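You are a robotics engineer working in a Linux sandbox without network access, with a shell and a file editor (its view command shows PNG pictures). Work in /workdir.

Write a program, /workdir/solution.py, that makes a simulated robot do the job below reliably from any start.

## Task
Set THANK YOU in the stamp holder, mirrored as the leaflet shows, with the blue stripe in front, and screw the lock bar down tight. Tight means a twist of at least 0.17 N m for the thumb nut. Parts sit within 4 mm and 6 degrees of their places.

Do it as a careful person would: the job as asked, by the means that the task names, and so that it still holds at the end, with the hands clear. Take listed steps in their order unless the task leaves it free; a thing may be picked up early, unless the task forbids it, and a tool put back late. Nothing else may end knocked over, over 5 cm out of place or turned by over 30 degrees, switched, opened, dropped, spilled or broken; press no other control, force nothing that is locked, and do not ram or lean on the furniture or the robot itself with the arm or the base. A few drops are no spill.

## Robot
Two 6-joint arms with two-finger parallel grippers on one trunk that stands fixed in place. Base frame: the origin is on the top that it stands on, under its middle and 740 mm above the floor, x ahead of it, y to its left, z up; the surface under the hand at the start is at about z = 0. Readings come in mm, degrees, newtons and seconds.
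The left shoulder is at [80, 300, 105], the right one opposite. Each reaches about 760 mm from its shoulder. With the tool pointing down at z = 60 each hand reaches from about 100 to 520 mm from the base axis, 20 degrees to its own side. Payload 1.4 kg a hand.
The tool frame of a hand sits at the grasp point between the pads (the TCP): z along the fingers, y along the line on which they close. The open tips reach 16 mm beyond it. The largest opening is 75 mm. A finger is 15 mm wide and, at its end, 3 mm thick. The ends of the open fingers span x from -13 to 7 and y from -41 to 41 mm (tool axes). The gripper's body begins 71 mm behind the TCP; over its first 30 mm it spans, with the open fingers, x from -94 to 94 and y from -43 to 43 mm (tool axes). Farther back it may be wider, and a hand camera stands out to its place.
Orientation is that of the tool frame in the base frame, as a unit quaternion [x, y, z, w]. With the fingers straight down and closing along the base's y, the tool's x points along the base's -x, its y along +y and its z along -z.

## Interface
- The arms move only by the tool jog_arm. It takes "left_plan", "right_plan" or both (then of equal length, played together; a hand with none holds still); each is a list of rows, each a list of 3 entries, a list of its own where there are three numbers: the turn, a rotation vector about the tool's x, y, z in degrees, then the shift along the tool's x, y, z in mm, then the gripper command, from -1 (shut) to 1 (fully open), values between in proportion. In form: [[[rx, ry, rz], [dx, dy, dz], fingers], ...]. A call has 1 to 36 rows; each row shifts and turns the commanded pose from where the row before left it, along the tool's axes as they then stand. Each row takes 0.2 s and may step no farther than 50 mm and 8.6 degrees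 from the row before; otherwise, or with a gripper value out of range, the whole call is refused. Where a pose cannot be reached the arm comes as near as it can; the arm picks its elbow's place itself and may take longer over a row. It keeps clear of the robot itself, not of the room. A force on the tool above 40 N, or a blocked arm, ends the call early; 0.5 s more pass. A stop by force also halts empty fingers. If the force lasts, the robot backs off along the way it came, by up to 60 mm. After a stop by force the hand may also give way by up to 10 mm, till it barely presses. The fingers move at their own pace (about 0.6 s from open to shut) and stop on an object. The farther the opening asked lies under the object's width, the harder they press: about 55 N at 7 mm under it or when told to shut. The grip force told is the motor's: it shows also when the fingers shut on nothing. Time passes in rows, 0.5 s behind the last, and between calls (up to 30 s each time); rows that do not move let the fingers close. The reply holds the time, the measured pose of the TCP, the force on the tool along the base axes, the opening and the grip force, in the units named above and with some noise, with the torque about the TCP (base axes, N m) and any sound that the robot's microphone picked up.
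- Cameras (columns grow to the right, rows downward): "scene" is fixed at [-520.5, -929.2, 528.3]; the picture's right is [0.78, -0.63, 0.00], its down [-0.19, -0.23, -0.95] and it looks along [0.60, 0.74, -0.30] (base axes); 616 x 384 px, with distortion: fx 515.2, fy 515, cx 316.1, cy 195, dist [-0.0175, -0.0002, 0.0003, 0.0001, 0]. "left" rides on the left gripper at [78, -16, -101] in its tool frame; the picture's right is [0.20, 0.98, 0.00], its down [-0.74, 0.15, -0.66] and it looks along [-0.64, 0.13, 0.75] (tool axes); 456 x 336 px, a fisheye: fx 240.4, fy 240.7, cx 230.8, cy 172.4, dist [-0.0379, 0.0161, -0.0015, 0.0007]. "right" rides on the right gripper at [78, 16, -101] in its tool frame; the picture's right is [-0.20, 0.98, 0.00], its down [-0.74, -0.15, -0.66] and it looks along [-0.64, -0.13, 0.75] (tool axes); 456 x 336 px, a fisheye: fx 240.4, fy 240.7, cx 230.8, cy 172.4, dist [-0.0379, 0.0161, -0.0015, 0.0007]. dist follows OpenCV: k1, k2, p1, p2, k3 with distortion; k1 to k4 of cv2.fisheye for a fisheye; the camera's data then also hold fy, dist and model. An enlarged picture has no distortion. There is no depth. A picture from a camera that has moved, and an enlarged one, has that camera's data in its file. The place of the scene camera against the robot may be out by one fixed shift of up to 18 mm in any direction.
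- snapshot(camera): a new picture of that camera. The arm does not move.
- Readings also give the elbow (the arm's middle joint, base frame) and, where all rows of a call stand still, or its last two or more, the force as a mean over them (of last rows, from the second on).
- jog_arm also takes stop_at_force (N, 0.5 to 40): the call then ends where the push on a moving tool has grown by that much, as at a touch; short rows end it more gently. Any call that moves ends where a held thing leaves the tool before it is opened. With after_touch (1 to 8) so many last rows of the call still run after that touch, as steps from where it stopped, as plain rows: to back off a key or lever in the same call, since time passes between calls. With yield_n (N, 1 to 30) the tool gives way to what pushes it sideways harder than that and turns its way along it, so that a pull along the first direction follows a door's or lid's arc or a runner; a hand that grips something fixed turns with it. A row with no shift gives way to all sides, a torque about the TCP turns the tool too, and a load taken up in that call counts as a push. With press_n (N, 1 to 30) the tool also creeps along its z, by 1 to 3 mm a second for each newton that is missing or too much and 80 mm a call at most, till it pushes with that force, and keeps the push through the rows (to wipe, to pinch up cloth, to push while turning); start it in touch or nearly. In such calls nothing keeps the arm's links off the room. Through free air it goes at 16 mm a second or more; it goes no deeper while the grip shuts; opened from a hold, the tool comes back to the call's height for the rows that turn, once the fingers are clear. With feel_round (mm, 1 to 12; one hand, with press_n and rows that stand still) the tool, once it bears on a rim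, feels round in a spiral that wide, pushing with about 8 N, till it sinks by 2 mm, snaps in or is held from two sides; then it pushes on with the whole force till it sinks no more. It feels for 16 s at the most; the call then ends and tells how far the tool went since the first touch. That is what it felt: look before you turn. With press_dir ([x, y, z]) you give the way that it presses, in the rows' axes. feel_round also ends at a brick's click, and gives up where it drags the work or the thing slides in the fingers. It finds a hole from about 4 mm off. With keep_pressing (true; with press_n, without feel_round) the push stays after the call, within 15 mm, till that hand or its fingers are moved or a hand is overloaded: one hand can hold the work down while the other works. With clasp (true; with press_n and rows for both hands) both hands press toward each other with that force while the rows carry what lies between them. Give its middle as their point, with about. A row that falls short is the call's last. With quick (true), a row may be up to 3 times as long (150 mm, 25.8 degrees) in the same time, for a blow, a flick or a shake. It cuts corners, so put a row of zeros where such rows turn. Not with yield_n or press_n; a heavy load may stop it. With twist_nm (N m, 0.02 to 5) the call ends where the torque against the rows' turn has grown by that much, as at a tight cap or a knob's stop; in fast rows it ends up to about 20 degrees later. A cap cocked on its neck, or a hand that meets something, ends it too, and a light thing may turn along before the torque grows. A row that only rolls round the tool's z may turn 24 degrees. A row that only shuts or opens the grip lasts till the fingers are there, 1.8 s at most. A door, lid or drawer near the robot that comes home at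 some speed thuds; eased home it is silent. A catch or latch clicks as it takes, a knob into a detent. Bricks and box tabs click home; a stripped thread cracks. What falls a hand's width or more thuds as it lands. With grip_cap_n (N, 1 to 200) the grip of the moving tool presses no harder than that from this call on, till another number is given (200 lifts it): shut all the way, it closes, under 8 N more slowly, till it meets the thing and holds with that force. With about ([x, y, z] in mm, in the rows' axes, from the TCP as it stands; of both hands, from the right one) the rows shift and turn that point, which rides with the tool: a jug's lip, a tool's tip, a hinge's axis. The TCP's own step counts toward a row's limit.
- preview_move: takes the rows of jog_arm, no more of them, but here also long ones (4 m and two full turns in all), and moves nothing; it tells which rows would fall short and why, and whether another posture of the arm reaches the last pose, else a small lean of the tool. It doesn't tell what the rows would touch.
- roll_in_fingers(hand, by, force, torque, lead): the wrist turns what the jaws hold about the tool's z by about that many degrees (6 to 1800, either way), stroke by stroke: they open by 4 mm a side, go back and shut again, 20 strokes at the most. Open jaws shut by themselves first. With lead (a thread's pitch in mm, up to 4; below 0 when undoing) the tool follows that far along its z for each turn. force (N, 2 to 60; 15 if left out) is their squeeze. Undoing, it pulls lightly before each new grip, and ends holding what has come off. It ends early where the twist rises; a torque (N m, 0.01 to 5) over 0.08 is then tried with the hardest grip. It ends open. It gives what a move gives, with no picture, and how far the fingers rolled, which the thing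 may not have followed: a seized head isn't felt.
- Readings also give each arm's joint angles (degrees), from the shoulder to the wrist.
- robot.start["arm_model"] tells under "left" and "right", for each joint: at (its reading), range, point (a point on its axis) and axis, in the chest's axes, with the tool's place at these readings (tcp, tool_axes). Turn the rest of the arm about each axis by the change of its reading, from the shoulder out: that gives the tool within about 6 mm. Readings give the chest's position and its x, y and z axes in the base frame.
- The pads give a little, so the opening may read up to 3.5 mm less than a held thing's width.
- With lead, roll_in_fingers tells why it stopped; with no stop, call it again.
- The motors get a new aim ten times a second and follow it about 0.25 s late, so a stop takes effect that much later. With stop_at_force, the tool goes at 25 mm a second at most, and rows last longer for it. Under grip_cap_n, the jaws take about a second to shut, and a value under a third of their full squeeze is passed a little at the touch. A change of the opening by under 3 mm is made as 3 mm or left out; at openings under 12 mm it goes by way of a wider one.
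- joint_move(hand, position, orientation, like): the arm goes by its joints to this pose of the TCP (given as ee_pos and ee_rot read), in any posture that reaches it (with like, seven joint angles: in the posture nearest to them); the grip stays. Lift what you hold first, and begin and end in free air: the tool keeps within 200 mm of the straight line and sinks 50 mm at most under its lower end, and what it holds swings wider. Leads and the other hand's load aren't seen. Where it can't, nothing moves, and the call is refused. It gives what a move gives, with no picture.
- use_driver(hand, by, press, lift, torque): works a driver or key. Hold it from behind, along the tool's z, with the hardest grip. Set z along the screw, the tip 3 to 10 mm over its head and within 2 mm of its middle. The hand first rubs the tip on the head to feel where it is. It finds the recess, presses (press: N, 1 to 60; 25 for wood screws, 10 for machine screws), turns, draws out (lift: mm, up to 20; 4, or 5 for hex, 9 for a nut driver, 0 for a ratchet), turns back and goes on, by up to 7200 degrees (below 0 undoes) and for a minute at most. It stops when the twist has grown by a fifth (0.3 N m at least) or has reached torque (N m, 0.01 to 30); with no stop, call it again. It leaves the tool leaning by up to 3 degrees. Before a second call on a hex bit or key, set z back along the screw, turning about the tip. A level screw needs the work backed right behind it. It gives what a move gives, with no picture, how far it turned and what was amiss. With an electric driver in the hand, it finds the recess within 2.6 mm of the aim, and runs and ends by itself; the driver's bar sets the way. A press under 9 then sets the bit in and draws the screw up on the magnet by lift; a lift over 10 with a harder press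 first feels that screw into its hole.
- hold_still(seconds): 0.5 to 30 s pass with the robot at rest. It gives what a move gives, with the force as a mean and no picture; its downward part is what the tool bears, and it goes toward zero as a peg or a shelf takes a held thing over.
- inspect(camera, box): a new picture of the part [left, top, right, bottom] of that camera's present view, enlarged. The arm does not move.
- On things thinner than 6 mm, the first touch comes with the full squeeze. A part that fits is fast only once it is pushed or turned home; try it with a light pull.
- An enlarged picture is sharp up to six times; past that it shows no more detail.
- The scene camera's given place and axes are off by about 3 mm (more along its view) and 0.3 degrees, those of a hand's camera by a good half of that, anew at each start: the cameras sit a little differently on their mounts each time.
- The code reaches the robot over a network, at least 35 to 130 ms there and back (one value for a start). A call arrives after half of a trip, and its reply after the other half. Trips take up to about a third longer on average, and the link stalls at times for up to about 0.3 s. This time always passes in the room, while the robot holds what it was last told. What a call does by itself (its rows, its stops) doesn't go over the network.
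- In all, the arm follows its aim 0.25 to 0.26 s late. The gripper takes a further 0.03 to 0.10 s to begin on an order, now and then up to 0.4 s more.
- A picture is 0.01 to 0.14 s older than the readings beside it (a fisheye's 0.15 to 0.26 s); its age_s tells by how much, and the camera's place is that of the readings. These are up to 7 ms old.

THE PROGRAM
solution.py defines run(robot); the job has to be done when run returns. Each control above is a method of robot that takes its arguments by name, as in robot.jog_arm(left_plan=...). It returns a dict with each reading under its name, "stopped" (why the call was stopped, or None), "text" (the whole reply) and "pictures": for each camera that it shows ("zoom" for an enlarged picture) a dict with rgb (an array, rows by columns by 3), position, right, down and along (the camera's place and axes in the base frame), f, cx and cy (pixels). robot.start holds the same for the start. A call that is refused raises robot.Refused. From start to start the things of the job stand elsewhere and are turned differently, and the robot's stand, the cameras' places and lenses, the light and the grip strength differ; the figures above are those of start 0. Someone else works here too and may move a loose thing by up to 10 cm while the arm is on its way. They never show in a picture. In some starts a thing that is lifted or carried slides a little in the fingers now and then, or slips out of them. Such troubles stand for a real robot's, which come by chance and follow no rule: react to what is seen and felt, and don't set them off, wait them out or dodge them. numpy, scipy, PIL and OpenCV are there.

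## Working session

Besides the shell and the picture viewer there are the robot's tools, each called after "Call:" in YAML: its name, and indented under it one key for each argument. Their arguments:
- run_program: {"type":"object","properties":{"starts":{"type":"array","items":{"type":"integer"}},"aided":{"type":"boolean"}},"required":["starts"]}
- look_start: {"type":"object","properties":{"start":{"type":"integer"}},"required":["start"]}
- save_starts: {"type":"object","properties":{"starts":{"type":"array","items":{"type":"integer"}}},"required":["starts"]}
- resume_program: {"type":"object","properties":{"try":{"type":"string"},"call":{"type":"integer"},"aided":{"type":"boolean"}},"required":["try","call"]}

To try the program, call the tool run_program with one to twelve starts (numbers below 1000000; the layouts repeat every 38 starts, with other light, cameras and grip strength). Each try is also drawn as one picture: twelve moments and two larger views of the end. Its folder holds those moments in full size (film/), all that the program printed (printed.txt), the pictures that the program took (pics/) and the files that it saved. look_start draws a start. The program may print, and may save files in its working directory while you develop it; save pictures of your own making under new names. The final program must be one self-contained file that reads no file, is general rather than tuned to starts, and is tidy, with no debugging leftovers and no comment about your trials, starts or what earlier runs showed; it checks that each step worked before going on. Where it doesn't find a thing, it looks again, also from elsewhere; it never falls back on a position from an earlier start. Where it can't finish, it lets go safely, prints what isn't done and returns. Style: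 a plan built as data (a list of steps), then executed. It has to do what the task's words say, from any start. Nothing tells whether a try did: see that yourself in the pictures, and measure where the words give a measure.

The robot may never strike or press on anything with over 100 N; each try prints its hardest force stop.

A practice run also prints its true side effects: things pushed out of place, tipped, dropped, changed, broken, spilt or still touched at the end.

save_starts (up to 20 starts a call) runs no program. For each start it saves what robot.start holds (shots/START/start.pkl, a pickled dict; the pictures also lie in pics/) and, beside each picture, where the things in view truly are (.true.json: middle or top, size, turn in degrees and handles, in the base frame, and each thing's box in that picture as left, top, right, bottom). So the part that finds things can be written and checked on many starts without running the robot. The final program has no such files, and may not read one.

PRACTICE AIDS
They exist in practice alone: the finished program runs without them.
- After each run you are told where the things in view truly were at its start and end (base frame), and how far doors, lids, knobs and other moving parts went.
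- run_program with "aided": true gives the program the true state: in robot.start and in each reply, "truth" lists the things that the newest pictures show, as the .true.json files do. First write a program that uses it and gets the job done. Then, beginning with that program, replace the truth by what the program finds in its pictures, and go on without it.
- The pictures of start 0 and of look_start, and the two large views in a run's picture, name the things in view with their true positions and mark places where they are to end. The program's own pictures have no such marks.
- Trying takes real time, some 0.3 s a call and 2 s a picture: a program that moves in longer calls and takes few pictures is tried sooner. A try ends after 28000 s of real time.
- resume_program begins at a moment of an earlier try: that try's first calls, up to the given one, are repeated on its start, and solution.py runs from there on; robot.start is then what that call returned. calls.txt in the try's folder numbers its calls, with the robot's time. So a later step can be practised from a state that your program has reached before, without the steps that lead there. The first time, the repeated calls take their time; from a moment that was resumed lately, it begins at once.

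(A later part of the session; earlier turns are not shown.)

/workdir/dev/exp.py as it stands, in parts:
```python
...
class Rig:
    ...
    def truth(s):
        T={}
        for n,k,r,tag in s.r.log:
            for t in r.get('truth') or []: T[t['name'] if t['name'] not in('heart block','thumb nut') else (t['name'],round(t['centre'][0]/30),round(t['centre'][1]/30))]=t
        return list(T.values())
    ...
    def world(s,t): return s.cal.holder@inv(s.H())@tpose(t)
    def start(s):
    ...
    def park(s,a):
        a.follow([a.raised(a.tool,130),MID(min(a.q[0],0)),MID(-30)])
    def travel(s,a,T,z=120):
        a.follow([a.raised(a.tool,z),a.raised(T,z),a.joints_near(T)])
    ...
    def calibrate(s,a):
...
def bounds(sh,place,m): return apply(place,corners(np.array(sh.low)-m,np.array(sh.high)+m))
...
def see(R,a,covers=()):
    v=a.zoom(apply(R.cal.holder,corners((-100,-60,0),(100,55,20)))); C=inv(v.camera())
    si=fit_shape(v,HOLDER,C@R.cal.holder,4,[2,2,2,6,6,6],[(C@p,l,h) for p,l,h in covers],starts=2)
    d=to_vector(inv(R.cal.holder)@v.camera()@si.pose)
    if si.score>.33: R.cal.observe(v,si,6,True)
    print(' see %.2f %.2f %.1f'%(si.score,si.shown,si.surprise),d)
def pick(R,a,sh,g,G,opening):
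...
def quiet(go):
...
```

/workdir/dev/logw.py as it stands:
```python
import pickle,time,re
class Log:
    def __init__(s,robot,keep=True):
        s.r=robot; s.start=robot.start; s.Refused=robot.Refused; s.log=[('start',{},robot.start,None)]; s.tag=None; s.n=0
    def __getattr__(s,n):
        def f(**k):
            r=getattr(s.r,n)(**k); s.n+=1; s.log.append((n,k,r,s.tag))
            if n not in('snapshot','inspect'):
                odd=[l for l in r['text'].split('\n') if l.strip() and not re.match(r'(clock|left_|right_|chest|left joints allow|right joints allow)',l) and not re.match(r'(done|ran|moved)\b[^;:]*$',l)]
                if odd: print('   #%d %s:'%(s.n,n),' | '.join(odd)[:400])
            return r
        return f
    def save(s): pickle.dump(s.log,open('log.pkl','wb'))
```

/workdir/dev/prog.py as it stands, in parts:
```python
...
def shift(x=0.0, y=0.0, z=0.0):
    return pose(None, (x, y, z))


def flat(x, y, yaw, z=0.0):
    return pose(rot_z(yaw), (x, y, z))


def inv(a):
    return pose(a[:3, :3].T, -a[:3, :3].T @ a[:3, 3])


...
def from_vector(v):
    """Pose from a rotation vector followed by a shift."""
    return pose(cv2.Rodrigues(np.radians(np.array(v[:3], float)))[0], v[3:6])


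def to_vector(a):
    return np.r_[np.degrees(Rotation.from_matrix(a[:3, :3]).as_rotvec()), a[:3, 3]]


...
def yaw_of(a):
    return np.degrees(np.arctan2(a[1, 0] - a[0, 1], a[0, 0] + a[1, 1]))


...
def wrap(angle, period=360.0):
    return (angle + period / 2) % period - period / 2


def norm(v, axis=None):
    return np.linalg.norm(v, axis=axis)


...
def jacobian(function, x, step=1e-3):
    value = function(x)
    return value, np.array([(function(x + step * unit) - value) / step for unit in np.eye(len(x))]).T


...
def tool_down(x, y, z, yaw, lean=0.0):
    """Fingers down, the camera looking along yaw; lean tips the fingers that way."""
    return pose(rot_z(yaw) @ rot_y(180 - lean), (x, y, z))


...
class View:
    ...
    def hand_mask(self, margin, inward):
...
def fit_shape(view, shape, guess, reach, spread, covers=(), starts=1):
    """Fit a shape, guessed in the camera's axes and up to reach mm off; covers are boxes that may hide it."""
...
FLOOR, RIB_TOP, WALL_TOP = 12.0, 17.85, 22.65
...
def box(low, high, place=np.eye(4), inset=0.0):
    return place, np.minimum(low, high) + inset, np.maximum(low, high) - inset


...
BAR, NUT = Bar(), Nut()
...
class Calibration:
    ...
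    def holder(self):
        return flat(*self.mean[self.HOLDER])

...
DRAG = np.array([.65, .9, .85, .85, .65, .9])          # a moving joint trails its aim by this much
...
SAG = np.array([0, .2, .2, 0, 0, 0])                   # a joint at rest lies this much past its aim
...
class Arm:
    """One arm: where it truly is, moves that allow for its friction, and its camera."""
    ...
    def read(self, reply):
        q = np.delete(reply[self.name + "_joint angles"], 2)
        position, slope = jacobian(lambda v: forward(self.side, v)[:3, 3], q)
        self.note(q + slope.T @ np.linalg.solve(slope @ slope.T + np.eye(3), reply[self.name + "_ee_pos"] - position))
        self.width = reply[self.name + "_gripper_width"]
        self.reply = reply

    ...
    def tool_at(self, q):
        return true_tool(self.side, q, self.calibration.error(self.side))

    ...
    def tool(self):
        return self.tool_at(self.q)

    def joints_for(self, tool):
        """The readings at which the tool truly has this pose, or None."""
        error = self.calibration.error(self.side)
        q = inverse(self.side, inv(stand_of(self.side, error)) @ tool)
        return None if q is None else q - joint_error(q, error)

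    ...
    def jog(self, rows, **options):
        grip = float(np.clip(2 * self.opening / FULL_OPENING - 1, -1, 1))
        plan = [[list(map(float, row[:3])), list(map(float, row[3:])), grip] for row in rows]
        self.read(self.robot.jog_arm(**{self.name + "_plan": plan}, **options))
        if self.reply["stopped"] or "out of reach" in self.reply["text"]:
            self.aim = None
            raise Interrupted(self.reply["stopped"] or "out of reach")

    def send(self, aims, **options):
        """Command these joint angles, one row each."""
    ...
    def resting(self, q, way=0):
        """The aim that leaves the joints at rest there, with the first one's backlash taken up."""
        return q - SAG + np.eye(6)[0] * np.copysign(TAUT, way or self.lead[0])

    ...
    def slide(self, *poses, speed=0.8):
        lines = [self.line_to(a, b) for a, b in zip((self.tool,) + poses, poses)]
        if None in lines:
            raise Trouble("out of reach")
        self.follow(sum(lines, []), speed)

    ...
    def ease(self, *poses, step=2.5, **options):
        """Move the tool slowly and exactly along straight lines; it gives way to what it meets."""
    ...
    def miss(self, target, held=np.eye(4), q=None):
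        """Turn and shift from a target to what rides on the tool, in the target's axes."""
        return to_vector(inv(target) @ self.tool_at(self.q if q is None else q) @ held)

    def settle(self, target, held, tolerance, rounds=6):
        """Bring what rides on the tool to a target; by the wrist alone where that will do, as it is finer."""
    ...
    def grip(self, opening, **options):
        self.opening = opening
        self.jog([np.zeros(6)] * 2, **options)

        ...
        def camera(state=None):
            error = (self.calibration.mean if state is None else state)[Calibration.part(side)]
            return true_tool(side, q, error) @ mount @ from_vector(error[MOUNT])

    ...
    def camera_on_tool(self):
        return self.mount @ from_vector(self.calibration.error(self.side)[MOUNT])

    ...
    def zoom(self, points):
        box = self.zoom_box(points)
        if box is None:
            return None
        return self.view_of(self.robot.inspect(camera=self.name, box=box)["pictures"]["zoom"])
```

View /tmp/b.png

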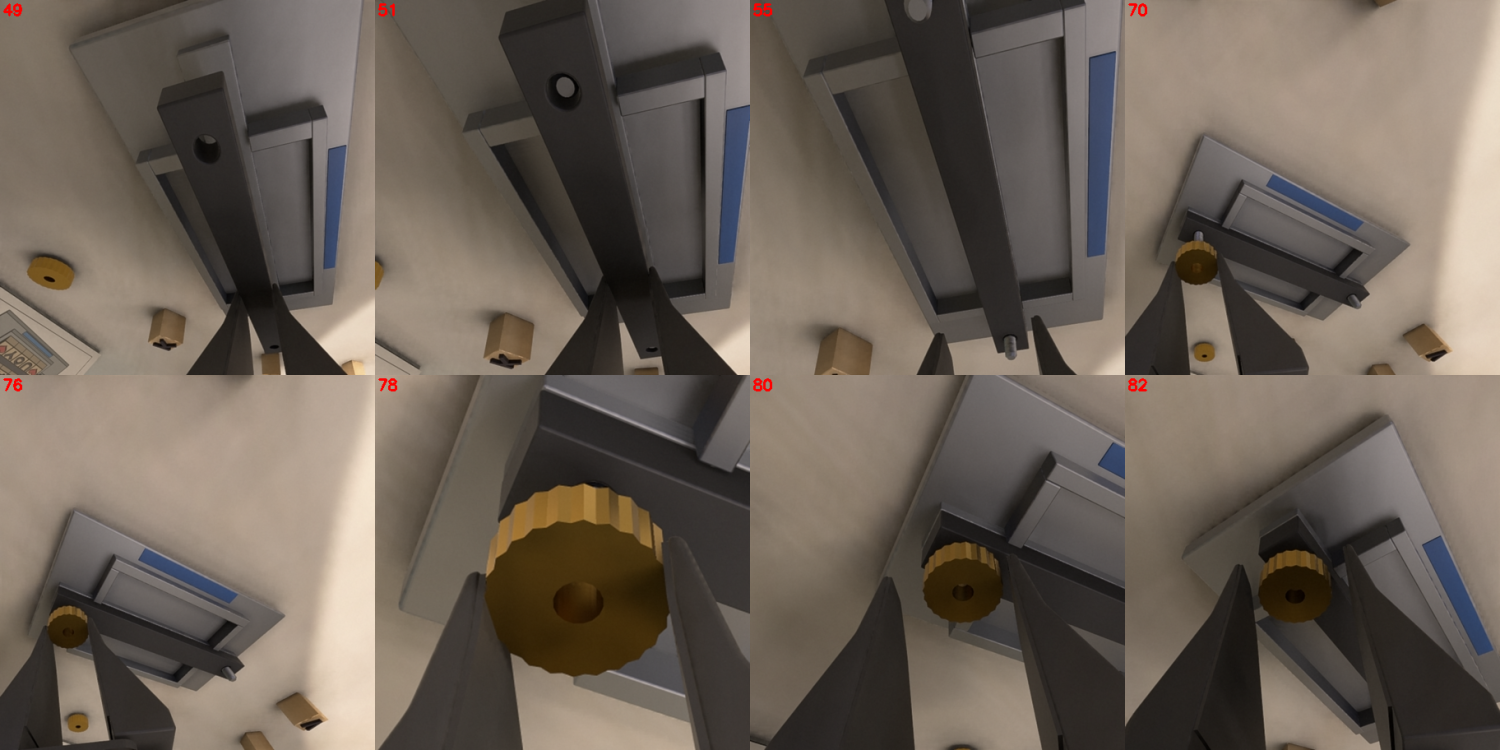

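View /tmp/a.png

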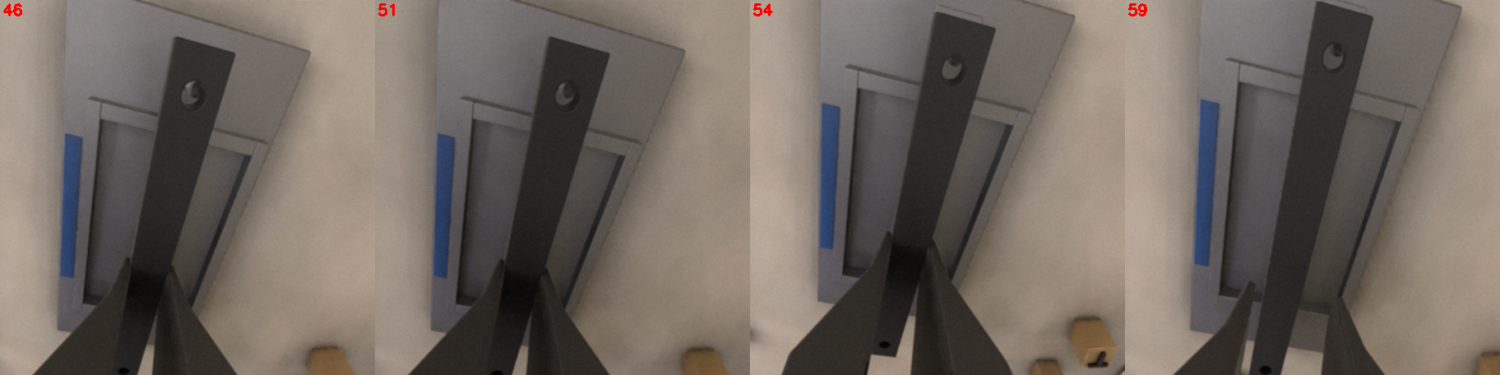

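```bash
cd /workdir
cd dev; python - <<'E'
s=open('exp.py').read()
s+='''
class Load:
    def __init__(s,a,sh,held):
        s.a,s.sh=a,sh; s.local=inv(a.camera_on_tool)@held; s.cov=np.diag(np.array([.35,.7,.5,.8,1.5,.9])**2)
    @property
    def held(s): return s.a.camera_on_tool@s.local
    def look(s,covers=()):
        a,sh=s.a,s.sh
        v=a.zoom(bounds(sh,a.tool@s.held,6)); C=inv(v.camera()); v.hand=v.hand_mask(0,-3); w=sh.high[1]-1
        cov=[(C@p,l,h) for p,l,h in covers]+[box((-20,k*w,-30),(8,k*(w+9),16.5),inv(a.camera_on_tool)) for k in(-1,1)]
        si=fit_shape(v,sh,s.local,4,[1.5,4,1.5,3,2,3],cov,starts=4)
        d=to_vector(inv(s.local)@si.pose); W=np.linalg.inv(s.cov+si.cov); sur=np.sqrt(d@W@d)
        if sur>4.5: s.cov=s.cov+np.diag(np.array([.3,5,.3,3,.3,3])**2); W=np.linalg.inv(s.cov+si.cov)
        K=s.cov@W; s.local=s.local@from_vector(K@d); s.cov=s.cov-K@s.cov+np.diag(np.array([.05,.2,.05,.1,.05,.1])**2)
        print(' load %.2f %.1f'%(si.score,sur),d,K@d)
def push_j2(a,depth):
    q0=a.q.copy(); sl=jacobian(lambda q:a.tool_at(q)[2:3,3],q0)[1][0,1]; u=depth/-sl+1
    a.send([a.resting(q0)+np.eye(6)[1]*x for x in np.r_[np.linspace(1.3,u,5),u]])
'''
open('exp.py','w').write(s)
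E
cat > ../solution.py <<'E'
import sys; sys.path.insert(0,'/workdir/dev')
from exp import *
def tr(R,name):
    return [(t['centre'],t['yaw'],t['tilt']) for t in R.r.log[-1][2].get('truth') or [] if name in t['name']]
def trials(R,a,L,slot,cov,tol,n):
    for k in range(20):
        a.ease(slot(46)@inv(L.held),step=4); L.look(); see(R,a,cov())
        ok=a.settle(slot(43.7),L.held,tol); m=a.miss(slot(43.7),L.held)
        if k%2==0: push_j2(a,9); txt=''
        else:
            try: a.jog([np.zeros(6)]*2,press_n=8,feel_round=4,press_dir=list(a.tool[:3,:3].T@[0,0,-1.]))
            except Interrupted as e: pass
            a.aim=None
        m2=a.miss(slot(42),L.held); print('TRIAL',L.sh.name,'j2' if k%2==0 else 'feel',ok,m,m2,a.reply['clock'],a.reply[a.name+'_force'])
        if k>=n and k%2==0 and m2[5]<-3: return
        a.ease(shift(z=3)@a.tool if m2[5]>-2 else slot(45)@inv(L.held),step=3,fading=2)
def go(R):
    R.start()
    for a in R.arms: R.calibrate(a); R.park(a)
    t=[t for t in R.truth() if 'bar' in t['name']][0]; g=R.world(t); opts=[]
    for a in R.arms:
        for s1,s2,lean in itertools.product((0,180),(0,180),(0,10,20,-10)):
            G=tool_down(0,0,22,0,lean); gg=g@flat(0,0,s1); S=flat(0,0,s2,RIB_TOP)
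            room=min(a.room(shift(z=dz)@p@G) for p in(gg,R.cal.holder@S) for dz in(0,45))
            opts.append((min(room,8)-abs(lean)*.1,a,G,gg,S))
    sc,a,G,g,S=max(opts,key=lambda o:o[0]); print('bar',a.name,sc)
    h0,held=pick(R,a,BAR,g,G,45); L=Load(a,BAR,h0); L.look()
    slot=lambda z:R.cal.holder@S@shift(z=z-RIB_TOP)
    R.travel(a,slot(56)@inv(L.held),110)
    cov=lambda:[box(BAR.low,BAR.high,a.tool@L.held)]
    see(R,a,cov()); trials(R,a,L,slot,cov,np.array([2,1,.25,.4,.4,1.]),4)
    a.grip(30); a.slide(shift(z=40)@a.tool)
    p=look(R,a,BAR,slot(RIB_TOP),8,8,(),False); last=a
    nuts=[t for t in R.truth() if 'nut' in t['name']]; opts=[]
    for a in R.arms:
        for t,s in itertools.product(nuts,(-1,1)):
            g=R.world(t); c=R.cal.holder@shift(s*72)
            az=lambda p:np.degrees(np.arctan2(p[1,3]-300*a.side,p[0,3]-60))
            gg=flat(g[0,3],g[1,3],az(g)); cc=flat(c[0,3],c[1,3],az(c))
            room=min([a.room(shift(z=dz)@gg@tool_down(0,0,20,0)) for dz in(0,40)]+[a.room(shift(z=dz)@cc@tool_down(0,0,50,0)) for dz in(0,40)])
            opts.append((min(room,15)-(20 if norm(g[:2,3])<190 else 0),a,gg,s,az(c)))
    sc,a,g,s,az=max(opts,key=lambda o:o[0]); print('nut',a.name,sc,s)
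    if a is not last: R.park(last)
    G=tool_down(0,0,21,0); h0,held=pick(R,a,NUT,g,G,50); L=Load(a,NUT,h0); L.look()
    def at(z,yaw):
        c=R.cal.holder@shift(s*72); return flat(c[0,3],c[1,3],yaw,z)
    slot=lambda z:at(z,az)
    R.travel(a,slot(56)@inv(L.held),110)
    bar=lambda:[box(BAR.low,BAR.high,R.cal.holder@shift(z=RIB_TOP))]
    cov=lambda:[box(NUT.low,NUT.high,a.tool@L.held)]+bar()
    see(R,a,cov()); trials(R,a,L,slot,cov,np.array([1.5,1.5,5,.4,.4,1.]),4)
    a.ease(slot(34)@inv(L.held)); print(' low',a.miss(slot(36),L.held),tr(R,'nut'))
    z=36.
    def turn(angle,step,**o):
        T=a.tool; c=at(0,0); n=int(angle/step)
        path=[a.joints_for(shift(z=-k/n*angle/360)@c@flat(0,0,-angle*k/n)@inv(c)@T) for k in range(1,n+1)]
        aims=[];way=np.zeros(6)
        for b,q in zip([a.q]+path,path):
            way=np.where(abs(q-b)>.03,np.sign(q-b),way); aims.append(q-SAG+way*DRAG)
        try: a.send(aims+[aims[-1]]*2,**o); st=''
        except Interrupted as e: st=str(e)
        r=a.reply; print(' turn %.0f'%wrap(yaw_of(T@tool_down(0,0,0,0))-yaw_of(a.tool@tool_down(0,0,0,0))+-angle),st,'lead',a.lead,r[a.name+'_ft_torque'],r[a.name+'_force'],r[a.name+'_grasp_force'],r['clock'])
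        return st
    turn(80,8)
    for k in range(16):
        a.grip(36,grip_cap_n=200); a.slide(shift(z=14)@a.tool,speed=.5)
        T=lambda dz:at(z+dz,az+90)@G
        a.slide(at(z+14,az)@G,T(14)); see(R,a,bar()+[box(NUT.low,NUT.high,at(z,0))])
        p=look(R,a,NUT,at(z,0),4,10,(),False); z=float(np.clip(p[2,3],30,37)); print('  z %.1f'%p[2,3],tr(R,'nut'),tr(R,'holder'))
        a.ease(T(0),step=4); m=a.miss(T(0)); a.grip(0,grip_cap_n=18); print('  miss',m[3:],a.miss(T(0))[3:])
        if turn(176,8,twist_nm=.35): break
    for ang in(2,2,2,2):
        c=at(0,0); a.ease(c@flat(0,0,-ang)@inv(c)@a.tool); r=a.reply; print(' static',a.lead,r[a.name+'_ft_torque'],r[a.name+'_force'])
    for ang in(4,8,12): turn(ang,1)
    a.grip(36,grip_cap_n=200); a.slide(shift(z=40)@a.tool); a.zoom(bounds(NUT,slot(34),25)); print([t for t in R.r.log[-1][2]['truth'] if 'nut' in t['name']])
    R.park(a)
run=quiet(go)
E
```

```text
(no output)
```

Call:
run_program:
  starts: [9,21,2]
  aided: true

```text
start 9: the program ran to its end; ended at 1617 s after 555 calls; force stops 0; side effects: none; picture: runs/026_start9/film.png
truly, at the start (base frame, mm): stamp holder middle [261.0, 19.0, 21.0], turned -97.0 degrees; letter t block middle [416.0, -83.0, 17.0], turned -168.0 degrees; letter h block middle [111.0, 135.0, 17.0], turned -26.0 degrees; letter a block middle [225.0, -119.0, 17.0], turned 112.0 degrees; letter n block middle [408.0, 246.0, 17.0], turned -119.0 degrees; letter k block middle [338.0, 182.0, 17.0], turned 64.0 degrees; heart block middle [292.0, 154.0, 17.0], turned -97.0 degrees; letter y block middle [404.0, -142.0, 17.0], turned -178.0 degrees; letter o block middle [43.0, -104.0, 17.0], turned 117.0 degrees; letter u block middle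 [254.0, 196.0, 17.0], turned 127.0 degrees; heart block middle [109.0, 51.0, 17.0], turned -7.0 degrees; lock bar middle [391.0, 30.0, 6.0], turned 57.0 degrees; thumb nut middle [356.0, -221.0, 7.0], turned 26.0 degrees; thumb nut middle [123.0, -119.0, 7.0], turned -177.0 degrees; lantern post middle [385.0, -333.0, 80.0], turned 90.0 degrees; letter v block middle [275.0, 315.0, 17.0], turned -89.0 degrees
truly, at the end (base frame, mm): stamp holder middle [261.0, 19.0, 21.0], turned -97.0 degrees; letter t block middle [416.0, -83.0, 17.0], turned -168.0 degrees; letter h block middle [111.0, 135.0, 17.0], turned -26.0 degrees; letter a block middle [225.0, -119.0, 17.0], turned 112.0 degrees; letter n block middle [408.0, 246.0, 17.0], turned -119.0 degrees; letter k block middle [338.0, 182.0, 17.0], turned 64.0 degrees; heart block middle [292.0, 154.0, 17.0], turned -97.0 degrees; letter y block middle [404.0, -142.0, 17.0], turned -178.0 degrees; letter o block middle [43.0, -104.0, 17.0], turned 117.0 degrees; letter u block middle [254.0, 196.0, 17.0], turned 127.0 degrees; heart block middle [109.0, 51.0, 17.0], turned -7.0 degrees; lock bar middle [265.0, 18.0, 24.0], turned -97.0 degrees; thumb nut middle [256.0, -51.0, 36.0], turned 54.0 degrees; thumb nut middle [123.0, -119.0, 7.0], turned -177.0 degrees; doily panel middle [235.0, -437.0, 59.0], turned 0.0 degrees; doily panel middle [235.0, -475.0, 59.0], turned 0.0 degrees

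start 21: the program ran to its end; ended at 1650 s after 544 calls; force stops 0; side effects: none; picture: runs/026_start21/film.png
truly, at the start (base frame, mm): stamp holder middle [286.0, -40.0, 21.0], turned -90.0 degrees; letter t block middle [431.0, 91.0, 17.0], turned -140.0 degrees; letter h block middle [171.0, -64.0, 17.0], turned -17.0 degrees; letter a block middle [324.0, 99.0, 17.0], turned 23.0 degrees; letter n block middle [360.0, -9.0, 17.0], turned 179.0 degrees; letter k block middle [55.0, 154.0, 17.0], turned -73.0 degrees; heart block middle [173.0, -137.0, 17.0], turned 44.0 degrees; letter y block middle [102.0, -41.0, 17.0], turned -139.0 degrees; letter o block middle [177.0, 80.0, 17.0], turned 22.0 degrees; letter u block middle [184.0, -201.0, 17.0], turned -99.0 degrees; heart block middle [178.0, 8.0, 17.0], turned 0.0 degrees; lock bar middle [429.0, -76.0, 6.0], turned -70.0 degrees; thumb nut middle [248.0, 102.0, 7.0], turned 164.0 degrees; thumb nut middle [127.0, -126.0, 7.0], turned -83.0 degrees; lantern post middle [385.0, -433.0, 80.0], turned 90.0 degrees; letter e block middle [275.0, -295.0, 17.0], turned -87.0 degrees
truly, at the end (base frame, mm): stamp holder middle [286.0, -39.0, 21.0], turned -90.0 degrees; letter t block middle [431.0, 91.0, 17.0], turned -140.0 degrees; letter h block middle [171.0, -64.0, 17.0], turned -17.0 degrees; letter a block middle [324.0, 99.0, 17.0], turned 23.0 degrees; letter n block middle [360.0, -9.0, 17.0], turned 179.0 degrees; letter k block middle [55.0, 154.0, 17.0], turned -73.0 degrees; heart block middle [173.0, -137.0, 17.0], turned 44.0 degrees; letter y block middle [102.0, -41.0, 17.0], turned -139.0 degrees; letter o block middle [177.0, 80.0, 17.0], turned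 22.0 degrees; letter u block middle [184.0, -201.0, 17.0], turned -99.0 degrees; heart block middle [178.0, 8.0, 17.0], turned 0.0 degrees; lock bar middle [289.0, -39.0, 24.0], turned 90.0 degrees; thumb nut middle [289.0, 31.0, 36.0], turned 163.0 degrees; thumb nut middle [127.0, -126.0, 7.0], turned -83.0 degrees; doily panel middle [235.0, -461.0, 59.0], turned 0.0 degrees; doily panel middle [235.0, -499.0, 59.0], turned 0.0 degrees
truly, parts that move: pink mailer right lid wing turns from 90 (shut) to 0 (open) degrees: 0 at the start, 0 to 0 on the way, 0 at the end; pink mailer right back ear turns from 90 (shut) to 0 (open) degrees: 0 at the start, 0 to 0 on the way, 0 at the end

start 2: the program ran to its end; ended at 1370 s after 473 calls; force stops 0; side effects: none; picture: runs/026_start2/film.png
truly, at the start (base frame, mm): stamp holder middle [331.0, 49.0, 21.0], turned -81.0 degrees; letter t block middle [348.0, -326.0, 17.0], turned 63.0 degrees; letter h block middle [395.0, 299.0, 17.0], turned 131.0 degrees; letter a block middle [392.0, -115.0, 17.0], turned -168.0 degrees; letter n block middle [233.0, -80.0, 17.0], turned -108.0 degrees; letter k block middle [424.0, 151.0, 17.0], turned 38.0 degrees; heart block middle [168.0, 145.0, 17.0], turned -86.0 degrees; letter y block middle [455.0, -190.0, 17.0], turned 177.0 degrees; letter o block middle [149.0, -134.0, 17.0], turned 48.0 degrees; letter u block middle [197.0, -13.0, 17.0], turned -86.0 degrees; heart block middle [200.0, 311.0, 17.0], turned 57.0 degrees; lock bar middle [464.0, -40.0, 6.0], turned 87.0 degrees; thumb nut middle [481.0, 75.0, 7.0], turned 62.0 degrees; thumb nut middle [282.0, -99.0, 7.0], turned 132.0 degrees; lantern post middle [435.0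, -383.0, 80.0], turned 90.0 degrees; letter v block middle [325.0, 265.0, 17.0], turned -89.0 degrees
truly, at the end (base frame, mm): 
truly, parts that move: pink mailer right back ear turns from 90 (shut) to 0 (open) degrees: 0 at the start, 0 to 0 on the way, 0 at the end
```

```bash
cd /workdir/runs; for r in 026_*; do echo == $r; grep  "TRIAL\|#\|Error\|Trouble\|Interr\|low" $r/out.txt | cut -c1-230; done
```

```text
== 026_start2
TRIAL bar j2 False [ 0.3   0.26 -0.18 -0.52  0.95 -0.19] [ 0.27  0.22 -0.04  0.19  1.37  0.87] 113.5 [-0.5, -0.7, 1.0]
   #65 jog_arm: the right tool went since the first touch: [-0.5, 1.0, -12.2] | stopped in row 2 (right hand): it sank and bears again, or is held from two sides; the commanded pose is now the measured one
TRIAL bar feel False [ 0.18  0.32 -0.03 -1.98  1.58  0.18] [ -0.88  -0.33   0.29   3.82   0.44 -25.55] 151.8 [0.3, 0.9, 1.6]
TRIAL bar j2 True [ 0.09  0.19 -0.14  0.21 -0.13 -0.22] [ 0.12  0.37 -0.08  0.3  -0.07  0.13] 185.2 [-0.7, -1.9, 0.2]
   #83 jog_arm: the right tool went since the first touch: [0.0, 0.2, -0.4]
TRIAL bar feel True [ 0.17  0.35 -0.1  -0.35  0.28 -0.97] [ -0.63  -2.69  -0.12   0.45  -2.79 -20.28] 214.1 [-1.3, 0.4, 7.9]
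TRIAL bar j2 True [-0.34  0.23 -0.01 -0.01  0.05  0.93] [ 0.03  0.56  0.11  0.38  0.94 -1.41] 247.0 [-1.1, -0.3, -0.9]
   #107 jog_arm: the right tool went since the first touch: [0.6, 0.7, -17.8] | stopped in row 2 (right hand): it sank and bears again, or is held from two sides; the commanded pose is now the measured one
TRIAL bar feel False [ 0.15  0.41 -0.03  0.51 -0.08 -2.42] [ -1.24  -0.89  -0.06   0.28  -2.1  -22.58] 282.1 [0.4, 0.4, 1.1]
TRIAL bar j2 True [-0.04  0.04 -0.07  0.14  0.39 -0.67] [ 0.36  0.41 -0.04 -0.18  0.82 -3.11] 300.3 [-0.4, -0.9, -0.3]
TRIAL nut j2 False [ 0.01 -0.35  0.24  0.77  0.1  -0.08] [-0.03 -0.28  0.29  1.24  0.41  0.28] 349.6 [-0.4, -0.6, 0.9]
   #147 jog_arm: the right tool went since the first touch: [-0.2, -0.1, -0.1]
TRIAL nut feel True [-0.13  0.1  -0.07  0.22 -0.4  -0.4 ] [ 0.11 -1.45 -0.01  2.76 -1.03 -6.18] 380.9 [-0.4, 1.0, 7.4]
TRIAL nut j2 True [-0.01 -0.03  0.06  0.36  0.23 -0.46] [ 0.08  0.52  0.12  1.05  0.84 -4.78] 411.7 [-0.8, -1.5, 3.2]
   #170 jog_arm: the right tool went since the first touch: [0.0, -0.3, 0.0]
TRIAL nut feel False [-0.02 -0.14 -0.11  0.75 -0.48 -0.09] [ 0.66 -1.54 -0.3   3.62 -2.43  0.17] 457.9 [-0.9, -0.8, 7.7]
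TRIAL nut j2 True [-0.1   0.04  0.12  0.05 -0.32  0.04] [-0.12  0.06  0.16  0.07 -0.03  1.81] 477.4 [-1.0, -3.1, 1.3]
   #184 jog_arm: the right tool went since the first touch: [-0.2, -0.1, -0.1]
TRIAL nut feel True [-0.15  0.25  0.18 -0.35  0.13 -0.32] [-0.13 -1.56 -0.13  2.91 -1.15 -6.03] 501.2 [-1.1, -0.3, 7.9]
TRIAL nut j2 True [-0.29  0.24  0.41 -0.01  0.05 -0.1 ] [-0.27  0.22  0.45  0.28  0.38  1.6 ] 525.1 [-1.1, -1.7, 2.3]
   #205 jog_arm: the right tool went since the first touch: [-0.2, -0.2, -0.1]
TRIAL nut feel True [-0.2  -0.13  0.46 -0.02 -0.15  0.42] [ 0.14 -1.86  0.3   2.54 -1.2  -6.35] 570.4 [-3.1, -1.7, 6.1]
TRIAL nut j2 True [-0.08  0.17 -0.1   0.18 -0.36  0.48] [ 0.02  0.21 -0.06  0.45  0.57  1.13] 579.5 [-1.7, -1.2, 1.1]
   #222 jog_arm: the right tool went since the first touch: [-0.2, -0.1, -0.1]
TRIAL nut feel True [-0.2   0.23  0.48  0.05  0.    0.3 ] [-0.23 -1.13  0.73  2.44 -1.22 -6.11] 624.8 [-1.0, -0.3, 7.6]
TRIAL nut j2 True [-0.    0.03 -0.15 -0.39 -0.04 -0.61] [-0.01  0.02 -0.12 -0.11  0.15  1.37] 644.7 [-2.7, -2.1, 1.9]
   #241 jog_arm: the right tool went since the first touch: [0.0, -0.3, 0.0]
TRIAL nut feel True [-0.1   0.08 -0.25  0.29 -0.28  0.66] [ 0.57 -1.57 -0.09  2.27 -2.49  0.06] 685.7 [-2.7, -1.3, 6.9]
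TRIAL nut j2 True [ 0.17 -0.01 -0.31 -0.17 -0.   -0.37] [ 0.07  0.05 -0.29 -0.4   0.03  1.47] 702.1 [-1.3, -1.6, 3.0]
   #258 jog_arm: the right tool went since the first touch: [0.0, -0.3, 0.0]
TRIAL nut feel True [-0.22  0.01  0.02 -0.24 -0.35 -0.23] [ 0.47 -1.7   0.13  2.7  -1.95  0.2 ] 736.2 [-0.2, 0.0, 6.1]
TRIAL nut j2 True [-0.2  -0.06  0.31  0.34  0.39 -0.46] [-0.11 -0.05  0.37  0.56  0.87  0.87] 766.0 [-2.4, -1.5, -0.2]
   #275 jog_arm: the right tool went since the first touch: [-0.2, -0.2, -0.1]
TRIAL nut feel True [ 0.04  0.34 -0.05  0.16  0.4  -0.36] [ 0.19 -1.47  0.16  2.53 -1.01 -6.08] 790.2 [-2.4, -0.4, 6.3]
TRIAL nut j2 True [ 0.03 -0.02 -0.12 -0.18  0.07 -0.24] [-0.   -0.22 -0.01  0.52  0.52  1.22] 802.9 [-0.6, -1.4, 1.6]
   #293 jog_arm: the right tool went since the first touch: [0.0, -0.3, 0.0]
TRIAL nut feel False [-0.16  0.23 -0.08 -0.53 -2.06 -0.32] [ 0.62 -1.17  0.2   0.73 -4.    0.45] 847.5 [-1.3, -0.5, 7.4]
TRIAL nut j2 True [ 0.1   0.09 -0.04  0.2   0.16 -0.58] [-0.03 -0.03  0.09  0.65  0.55  1.07] 867.8 [-0.9, -0.3, 1.2]
   #314 jog_arm: the right tool went since the first touch: [0.0, -0.3, 0.0]
TRIAL nut feel False [ 0.02 -0.16 -0.13 -0.46  0.19  1.23] [ 0.77 -1.6   0.13  3.71 -2.14  0.2 ] 912.8 [-1.7, -0.2, 7.3]
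 low [-0.07 -1.29  0.16  2.36 -3.78  7.29] [([481.0, 75.0, 7.0], 62.0, 0), ([349.0, -23.0, 49.0], 137.0, 2)]
== 026_start21
TRIAL bar j2 False [-0.2   0.14  0.07  0.78  0.06  0.27] [ 0.03  0.39  0.13  0.72  0.68 -0.28] 125.6 [-1.1, -2.7, 2.9]
   #64 jog_arm: the right tool went since the first touch: [2.8, -0.8, -12.1] | stopped in row 2 (right hand): it sank and bears again, or is held from two sides; the commanded pose is now the measured one
TRIAL bar feel False [ 0.14  0.16  0.01  0.1   1.01 -1.57] [  0.75  -0.25  -0.11  -0.55  -4.26 -14.44] 165.4 [0.3, 0.5, 1.6]
TRIAL bar j2 False [-0.03  0.2   0.2   0.94  0.16  0.35] [ 0.03  0.58  0.21  0.79 -0.46 -1.26] 198.2 [0.0, -0.6, 1.7]
   #87 jog_arm: the right tool went since the first touch: [0.3, 0.2, -0.1]
TRIAL bar feel True [ 0.13  0.02 -0.06 -0.03 -0.06 -0.79] [ -0.38  -0.12  -0.01   1.39  -4.22 -15.34] 245.2 [-0.1, 2.7, 8.4]
TRIAL bar j2 True [ 0.02  0.22  0.08  0.28  0.26 -0.67] [ 0.35  0.65  0.18  0.01  1.3  -1.5 ] 259.8 [-1.5, -2.2, 2.6]
   #105 jog_arm: the right tool went since the first touch: [0.5, 0.1, -0.1]
TRIAL bar feel False [ 0.2  -0.22 -0.    0.54  0.31 -0.02] [ -0.22  -0.44  -0.05   1.72  -4.03 -15.32] 306.7 [-1.4, 2.0, 9.1]
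TRIAL bar j2 True [-0.08  0.05 -0.05  0.3   0.3  -0.7 ] [ 0.06  0.34  0.01  0.15  0.53 -1.03] 339.3 [-1.5, -1.7, 2.5]
   #123 jog_arm: the right tool went since the first touch: [0.4, 0.1, -0.1]
TRIAL bar feel True [ 0.06 -0.12 -0.03  0.34  0.12  0.74] [ -0.55  -0.29   0.02   1.63  -4.3  -15.31] 368.3 [-0.3, 1.3, 8.0]
TRIAL bar j2 False [ 0.06  0.06 -0.03  1.21  0.04 -0.5 ] [ 0.26  0.37  0.04  0.97  0.39 -1.06] 400.7 [-1.3, -2.5, 3.1]
   #144 jog_arm: the right tool went since the first touch: [0.5, 0.1, -0.2]
TRIAL bar feel True [ 0.02  0.26 -0.07  0.39  0.13  0.41] [ -0.49  -0.08  -0.05   1.38  -4.41 -15.57] 440.4 [-1.1, 2.6, 8.8]
TRIAL bar j2 True [ 0.06 -0.12  0.01  0.21 -0.1   0.3 ] [ 0.34  0.33  0.06  0.01  0.22 -1.44] 462.3 [-0.6, -1.9, 2.1]
   #165 jog_arm: the right tool went since the first touch: [0.1, 0.2, -0.9]
TRIAL bar feel True [-0.09 -0.24 -0.08  0.28 -0.31 -0.07] [ -0.19   0.84  -0.13   1.05  -4.65 -25.13] 510.7 [-2.4, 1.0, 7.9]
TRIAL bar j2 False [-0.52  0.38 -0.16  0.78  0.08  0.5 ] [-0.24  0.77 -0.11  0.47  0.44 -0.57] 545.4 [-0.3, -0.8, 2.5]
   #184 jog_arm: the right tool went since the first touch: [0.9, 2.7, -12.1] | stopped in row 2 (right hand): it sank and bears again, or is held from two sides; the commanded pose is now the measured one
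TRIAL bar feel True [ 0.2   0.11  0.03 -0.36 -0.02 -0.69] [ -1.12   0.36   0.53   4.04  -0.97 -15.31] 565.3 [0.6, 1.0, 1.1]
TRIAL bar j2 False [ 0.02 -0.21 -0.03  0.94 -0.54  0.32] [ 0.52  0.4  -0.05  0.11  0.13 -2.12] 597.6 [0.9, -1.5, 1.8]
   #202 jog_arm: the right tool went since the first touch: [-0.7, 0.1, -12.1] | stopped in row 2 (right hand): it sank and bears again, or is held from two sides; the commanded pose is now the measured one
TRIAL bar feel True [ 0.19 -0.01 -0.13  0.32  0.09 -0.47] [ -1.45  -0.17  -0.01   4.02  -0.73 -27.5 ] 619.3 [-0.3, 0.6, 1.2]
TRIAL bar j2 True [-0.04  0.24  0.06  0.29  0.3   0.77] [ 0.47  0.65  0.15  0.3   0.45 -1.71] 632.8 [-0.8, -3.1, 3.1]
   #221 jog_arm: the right tool went since the first touch: [0.5, 0.2, -4.8]
TRIAL bar feel False [-0.15  0.09  0.16  1.23  0.08 -0.43] [ -0.16  -0.3   -0.13   1.46  -4.61 -28.52] 681.2 [-1.1, 4.7, 11.4]
TRIAL bar j2 True [ 0.04 -0.02 -0.04  0.37 -0.03 -0.66] [ 0.34  0.38 -0.04 -0.13  0.48 -1.59] 701.1 [-0.4, -2.2, 1.8]
   #236 jog_arm: the right tool went since the first touch: [0.1, 0.2, -1.4]
TRIAL bar feel True [ 0.22  0.38  0.01 -0.26  0.08 -0.14] [ -0.03   1.8   -0.5    1.75  -4.1  -25.84] 734.1 [-2.9, -2.5, 8.0]
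TRIAL nut j2 False [ 1.51 -0.24  0.2  -0.14  8.89 -2.87] [ 1.49 -0.35  0.42  0.3   9.86 -0.79] 811.2 [-0.5, -0.8, 5.8]
   #279 jog_arm: the left tool went since the first touch: [0.1, -0.3, 0.0]
TRIAL nut feel False [ 1.52  0.14  0.18 -0.82  8.48 -2.86] [ 2.21  1.06 -0.43 -0.57  7.81 -3.23] 859.8 [-0.6, 1.6, 7.8]
TRIAL nut j2 True [ 0.01 -0.06  0.11  0.32 -0.05 -0.62] [ 0.02 -0.05  0.02  0.54 -0.6   1.51] 877.6 [-1.7, 1.9, 3.5]
   #298 jog_arm: the left tool went since the first touch: [0.0, -0.1, -0.5]
TRIAL nut feel False [-0.   -0.15 -0.03  0.58 -0.43  0.7 ] [-0.1  -0.4  -0.51  2.22 -1.84 -6.7 ] 923.3 [1.5, 2.1, 9.2]
TRIAL nut j2 True [-0.1   0.06  0.5   0.18 -0.03  0.55] [-0.11  0.36  0.33 -0.2  -0.99  1.04] 954.7 [-1.0, 2.9, 3.8]
   #318 jog_arm: the left tool went since the first touch: [0.0, -0.1, -0.5]
TRIAL nut feel True [-0.02  0.02  0.06  0.38 -0.27 -0.92] [-0.02 -0.23 -0.11  2.15 -2.05 -7.19] 989.6 [-0.3, 2.3, 7.1]
TRIAL nut j2 True [-0.04  0.05  0.1   0.4  -0.    0.14] [-0.01  0.34  0.03  0.04 -0.48  0.74] 1006.6 [-1.0, 1.4, 3.5]
   #333 jog_arm: the left tool went since the first touch: [0.1, -0.1, -0.5]
TRIAL nut feel True [-0.12 -0.22  0.26  0.29  0.31 -0.45] [-0.41 -0.44 -0.19  2.29 -1.79 -7.  ] 1037.9 [1.0, 0.8, 8.0]
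TRIAL nut j2 True [ 0.28  0.19 -0.44 -0.16  0.    0.63] [ 0.31  0.53 -0.49 -0.43 -0.    0.55] 1058.2 [-1.3, 1.0, 3.6]
   #353 jog_arm: the left tool went since the first touch: [0.0, 0.0, -0.5]
TRIAL nut feel True [-0.06  0.28  0.16 -0.15 -0.2   0.23] [-0.45 -0.21 -0.85  2.46 -2.03 -7.07] 1104.1 [0.7, 1.3, 8.1]
TRIAL nut j2 True [-0.    0.14 -0.24 -0.28  0.12  0.15] [-0.04  0.46 -0.32 -0.3  -0.59  0.41] 1113.5 [-0.7, 0.8, 4.0]
   #368 jog_arm: the left tool went since the first touch: [0.0, 0.0, -0.5]
TRIAL nut feel True [ 0.14  0.11 -0.58 -0.14 -0.23  0.43] [-0.13 -0.2  -1.96  2.09 -2.51 -7.46] 1151.9 [1.6, 2.8, 9.8]
TRIAL nut j2 False [-0.24  0.1   0.52  0.56 -0.07 -0.57] [-0.11  0.6   0.41  0.97 -0.34 -3.56] 1183.4 [-0.7, 0.3, 1.2]
 low [-0.44 -0.66  0.09  1.81 -0.57 -0.03] [([289.0, 31.0, 42.0], 170.0, 0), ([127.0, -126.0, 7.0], -83.0, 0)]
== 026_start9
TRIAL bar j2 True [ 0.15  0.23  0.11 -0.07  0.08 -0.39] [-0.22  0.93  0.08 -1.3   0.52 -3.78] 106.6 [-0.4, 1.5, -0.5]
   #60 jog_arm: the left tool went since the first touch: [1.6, 3.4, -12.9] | stopped in row 2 (left hand): it sank and bears again, or is held from two sides; the commanded pose is now the measured one
TRIAL bar feel True [ 0.17 -0.04 -0.03  0.09 -0.24 -0.45] [  0.75  -2.51  -0.07  -2.47   4.04 -14.06] 143.8 [0.1, -0.2, 0.4]
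TRIAL bar j2 True [ 0.22  0.07  0.08  0.37 -0.29 -0.1 ] [-0.27  0.75  0.   -0.38 -0.34 -4.32] 168.9 [0.4, 0.5, 0.1]
   #82 jog_arm: the left tool went since the first touch: [1.8, 3.3, -17.9] | stopped in row 2 (left hand): it sank and bears again, or is held from two sides; the commanded pose is now the measured one
TRIAL bar feel False [-0.02 -0.02  0.11  0.26  0.14 -1.1 ] [  0.16  -2.     0.17  -2.42   4.01 -18.2 ] 213.6 [0.8, -0.1, 0.9]
TRIAL bar j2 True [-0.1  -0.14 -0.06  0.4  -0.38 -0.02] [-0.22  0.06 -0.08  0.4  -0.43 -0.76] 228.0 [-0.5, 0.9, 1.9]
   #101 jog_arm: the left tool went since the first touch: [1.0, 1.3, -7.2] | stopped in row 2 (left hand): it sank and bears again, or is held from two sides; the commanded pose is now the measured one
TRIAL bar feel False [-0.29  0.07 -0.11  0.86 -0.35 -0.13] [ -0.    -0.35   0.1   -2.28   3.89 -21.77] 268.7 [-0.2, 0.4, -0.3]
TRIAL bar j2 False [-0.12  0.01  0.04  0.05 -0.5  -1.22] [-0.32  0.08  0.    0.15 -1.14 -1.02] 301.9 [-1.0, 2.8, 2.7]
   #121 jog_arm: the left tool went since the first touch: [1.8, 3.8, -12.2] | stopped in row 2 (left hand): it sank and bears again, or is held from two sides; the commanded pose is now the measured one
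TRIAL bar feel True [ 0.08  0.13  0.01  0.19 -0.25  0.53] [  1.13  -2.33  -0.22  -2.34   4.28 -13.85] 330.4 [-0.8, 1.3, 0.3]
TRIAL bar j2 False [ 0.18  0.12  0.01  0.73  0.23 -0.24] [ 0.02  0.14 -0.    0.83 -0.21  0.44] 363.2 [-0.1, 2.6, 3.6]
   #143 jog_arm: the left tool went since the first touch: [0.8, 0.1, -15.1] | stopped in row 2 (left hand): it sank and bears again, or is held from two sides; the commanded pose is now the measured one
TRIAL bar feel True [-0.33 -0.03  0.13  0.09 -0.24 -0.38] [  1.06   2.18  -0.11  -0.69   1.52 -20.28] 386.1 [0.3, -0.2, 1.5]
TRIAL bar j2 False [ 0.24 -0.07 -0.09  0.69 -0.09 -0.35] [-0.05  0.14 -0.17  0.53 -0.5   0.98] 419.1 [-0.5, 3.4, 3.7]
   #163 jog_arm: the left tool went since the first touch: [1.2, 3.5, -14.4] | stopped in row 2 (left hand): it sank and bears again, or is held from two sides; the commanded pose is now the measured one
TRIAL bar feel True [-0.2  -0.    0.    0.37  0.09 -0.32] [  0.98  -3.21  -0.01  -1.89   4.17 -13.92] 450.8 [0.0, 0.0, 0.6]
TRIAL bar j2 True [-0.1   0.32 -0.1  -0.23  0.23 -0.27] [-0.69  1.13 -0.08 -0.89 -0.16 -5.04] 464.5 [-0.8, 2.2, -0.3]
TRIAL nut j2 False [-1.05  0.11 -0.76  1.01 -5.24 -1.55] [-1.2   0.33 -0.88  1.74 -6.02  1.25] 530.6 [-1.9, -1.1, 6.7]
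   #210 jog_arm: the right tool went since the first touch: [0.0, -0.4, -0.1]
TRIAL nut feel False [-1.41  0.27 -0.75  0.13 -8.63 -2.92] [-0.75 -0.64 -0.16  1.42 -8.41 -4.29] 578.6 [-0.6, -0.3, 6.8]
TRIAL nut j2 True [-0.11 -0.26  0.59  0.26  0.17  0.16] [-0.34  0.12  0.58  0.15  0.21  0.59] 606.3 [-1.4, -1.6, 3.3]
   #232 jog_arm: the right tool went since the first touch: [-0.2, -0.2, -0.3]
TRIAL nut feel False [ 0.09 -0.38 -0.25  1.24  0.11  0.1 ] [ 0.25 -2.06  0.14  3.68 -1.07 -6.96] 652.0 [-0.1, 2.2, 7.9]
TRIAL nut j2 True [ 0.01 -0.04 -0.15 -0.15 -0.04 -0.58] [-0.13  0.36 -0.08 -0.28  0.44  0.46] 675.7 [-0.7, -1.9, 5.8]
   #253 jog_arm: the right tool went since the first touch: [-0.1, -0.2, -0.3]
TRIAL nut feel False [ 0.09 -0.01 -0.19  0.45  0.5   0.81] [ 0.29 -1.74 -0.09  3.69 -0.77 -7.22] 721.3 [1.3, 1.3, 7.3]
TRIAL nut j2 False [ 0.06 -0.03 -0.03  0.77 -0.13  0.33] [-0.13  0.29 -0.    0.73  0.23  0.27] 752.9 [-0.4, -1.1, 4.0]
   #274 jog_arm: the right tool went since the first touch: [0.1, -0.3, 0.0]
TRIAL nut feel True [-0.06 -0.19  0.18 -0.17  0.1   0.12] [ 0.84 -1.39  0.21  1.63 -0.66 -0.42] 787.2 [0.3, 0.3, 7.7]
TRIAL nut j2 False [-0.15 -0.19  0.58  0.77  0.14 -0.95] [-0.34 -0.09  0.65  0.9   0.79  0.67] 817.6 [-0.6, -1.5, 4.4]
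   #297 jog_arm: the right tool went since the first touch: [-0.1, -0.2, -0.3]
TRIAL nut feel False [-0.06 -0.19 -0.14  1.08 -0.32 -0.24] [ 0.21 -1.84  0.12  3.73 -1.2  -7.25] 863.1 [0.6, 0.7, 7.2]
TRIAL nut j2 True [-0.26 -0.14  0.47  0.39  0.01 -0.04] [-0.34  0.14  0.5   0.36  0.5   0.51] 893.9 [-0.7, -1.2, 3.6]
   #316 jog_arm: the right tool went since the first touch: [-0.1, -0.2, -0.3]
TRIAL nut feel True [ 0.03  0.05 -0.13  0.29 -0.05  0.28] [ 0.32 -1.79  0.27  3.75 -0.8  -7.44] 925.2 [-0.5, 0.5, 8.0]
TRIAL nut j2 False [ 0.18 -0.06 -0.49  0.77  0.38 -0.42] [ 0.05  0.25 -0.5   0.64  0.56  0.24] 956.1 [-0.4, -1.6, 3.4]
   #336 jog_arm: the right tool went since the first touch: [-0.1, -0.2, -0.3]
TRIAL nut feel True [ 0.1   0.17 -0.35 -0.07  0.16  0.26] [ 0.27 -1.71  0.05  3.72 -0.89 -7.59] 990.9 [0.5, 1.5, 7.6]
TRIAL nut j2 True [ 0.23  0.1  -0.41  0.18  0.17 -0.21] [ 0.04  0.47 -0.37 -0.01  0.69  0.19] 1023.0 [-1.0, -1.6, 3.2]
   #357 jog_arm: the right tool went since the first touch: [0.1, -0.3, 0.0]
TRIAL nut feel True [ 0.16  0.14 -0.47  0.31  0.38  0.55] [ 1.05 -1.02 -0.43  2.01 -1.17 -1.1 ] 1054.5 [-0.3, -0.5, 7.0]
TRIAL nut j2 True [-0.06 -0.18  0.31 -0.06  0.32 -0.39] [-0.18  0.22  0.35 -0.4   0.83  0.1 ] 1070.1 [-0.5, -1.5, 4.5]
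   #372 jog_arm: the right tool went since the first touch: [0.6, 1.7, -6.5] | stopped in row 2 (right hand): it sank and bears again, or is held from two sides; the commanded pose is now the measured one
TRIAL nut feel True [ 0.   -0.03  0.01 -0.26 -0.02  0.69] [-0.56  0.41  0.6   2.99  0.62 -7.72] 1092.4 [0.0, 0.5, 1.8]
TRIAL nut j2 True [ 0.01 -0.05 -0.05  0.04 -0.35 -0.76] [-0.18  0.16 -0.01  0.21  0.05  0.18] 1106.0 [-1.6, -0.8, 3.7]
   #392 jog_arm: the right tool went since the first touch: [-0.2, -0.2, -0.3]
TRIAL nut feel False [ 0.16 -0.21 -0.01  1.1   0.47 -0.33] [ 0.3  -2.01  0.48  4.15 -1.04 -7.53] 1152.4 [0.0, -0.2, 7.8]
 low [ 0.28 -0.71  0.13  2.54  0.73 -0.85] [([256.0, -51.0, 42.0], 64.0, 0), ([123.0, -119.0, 7.0], -177.0, 0)]
```

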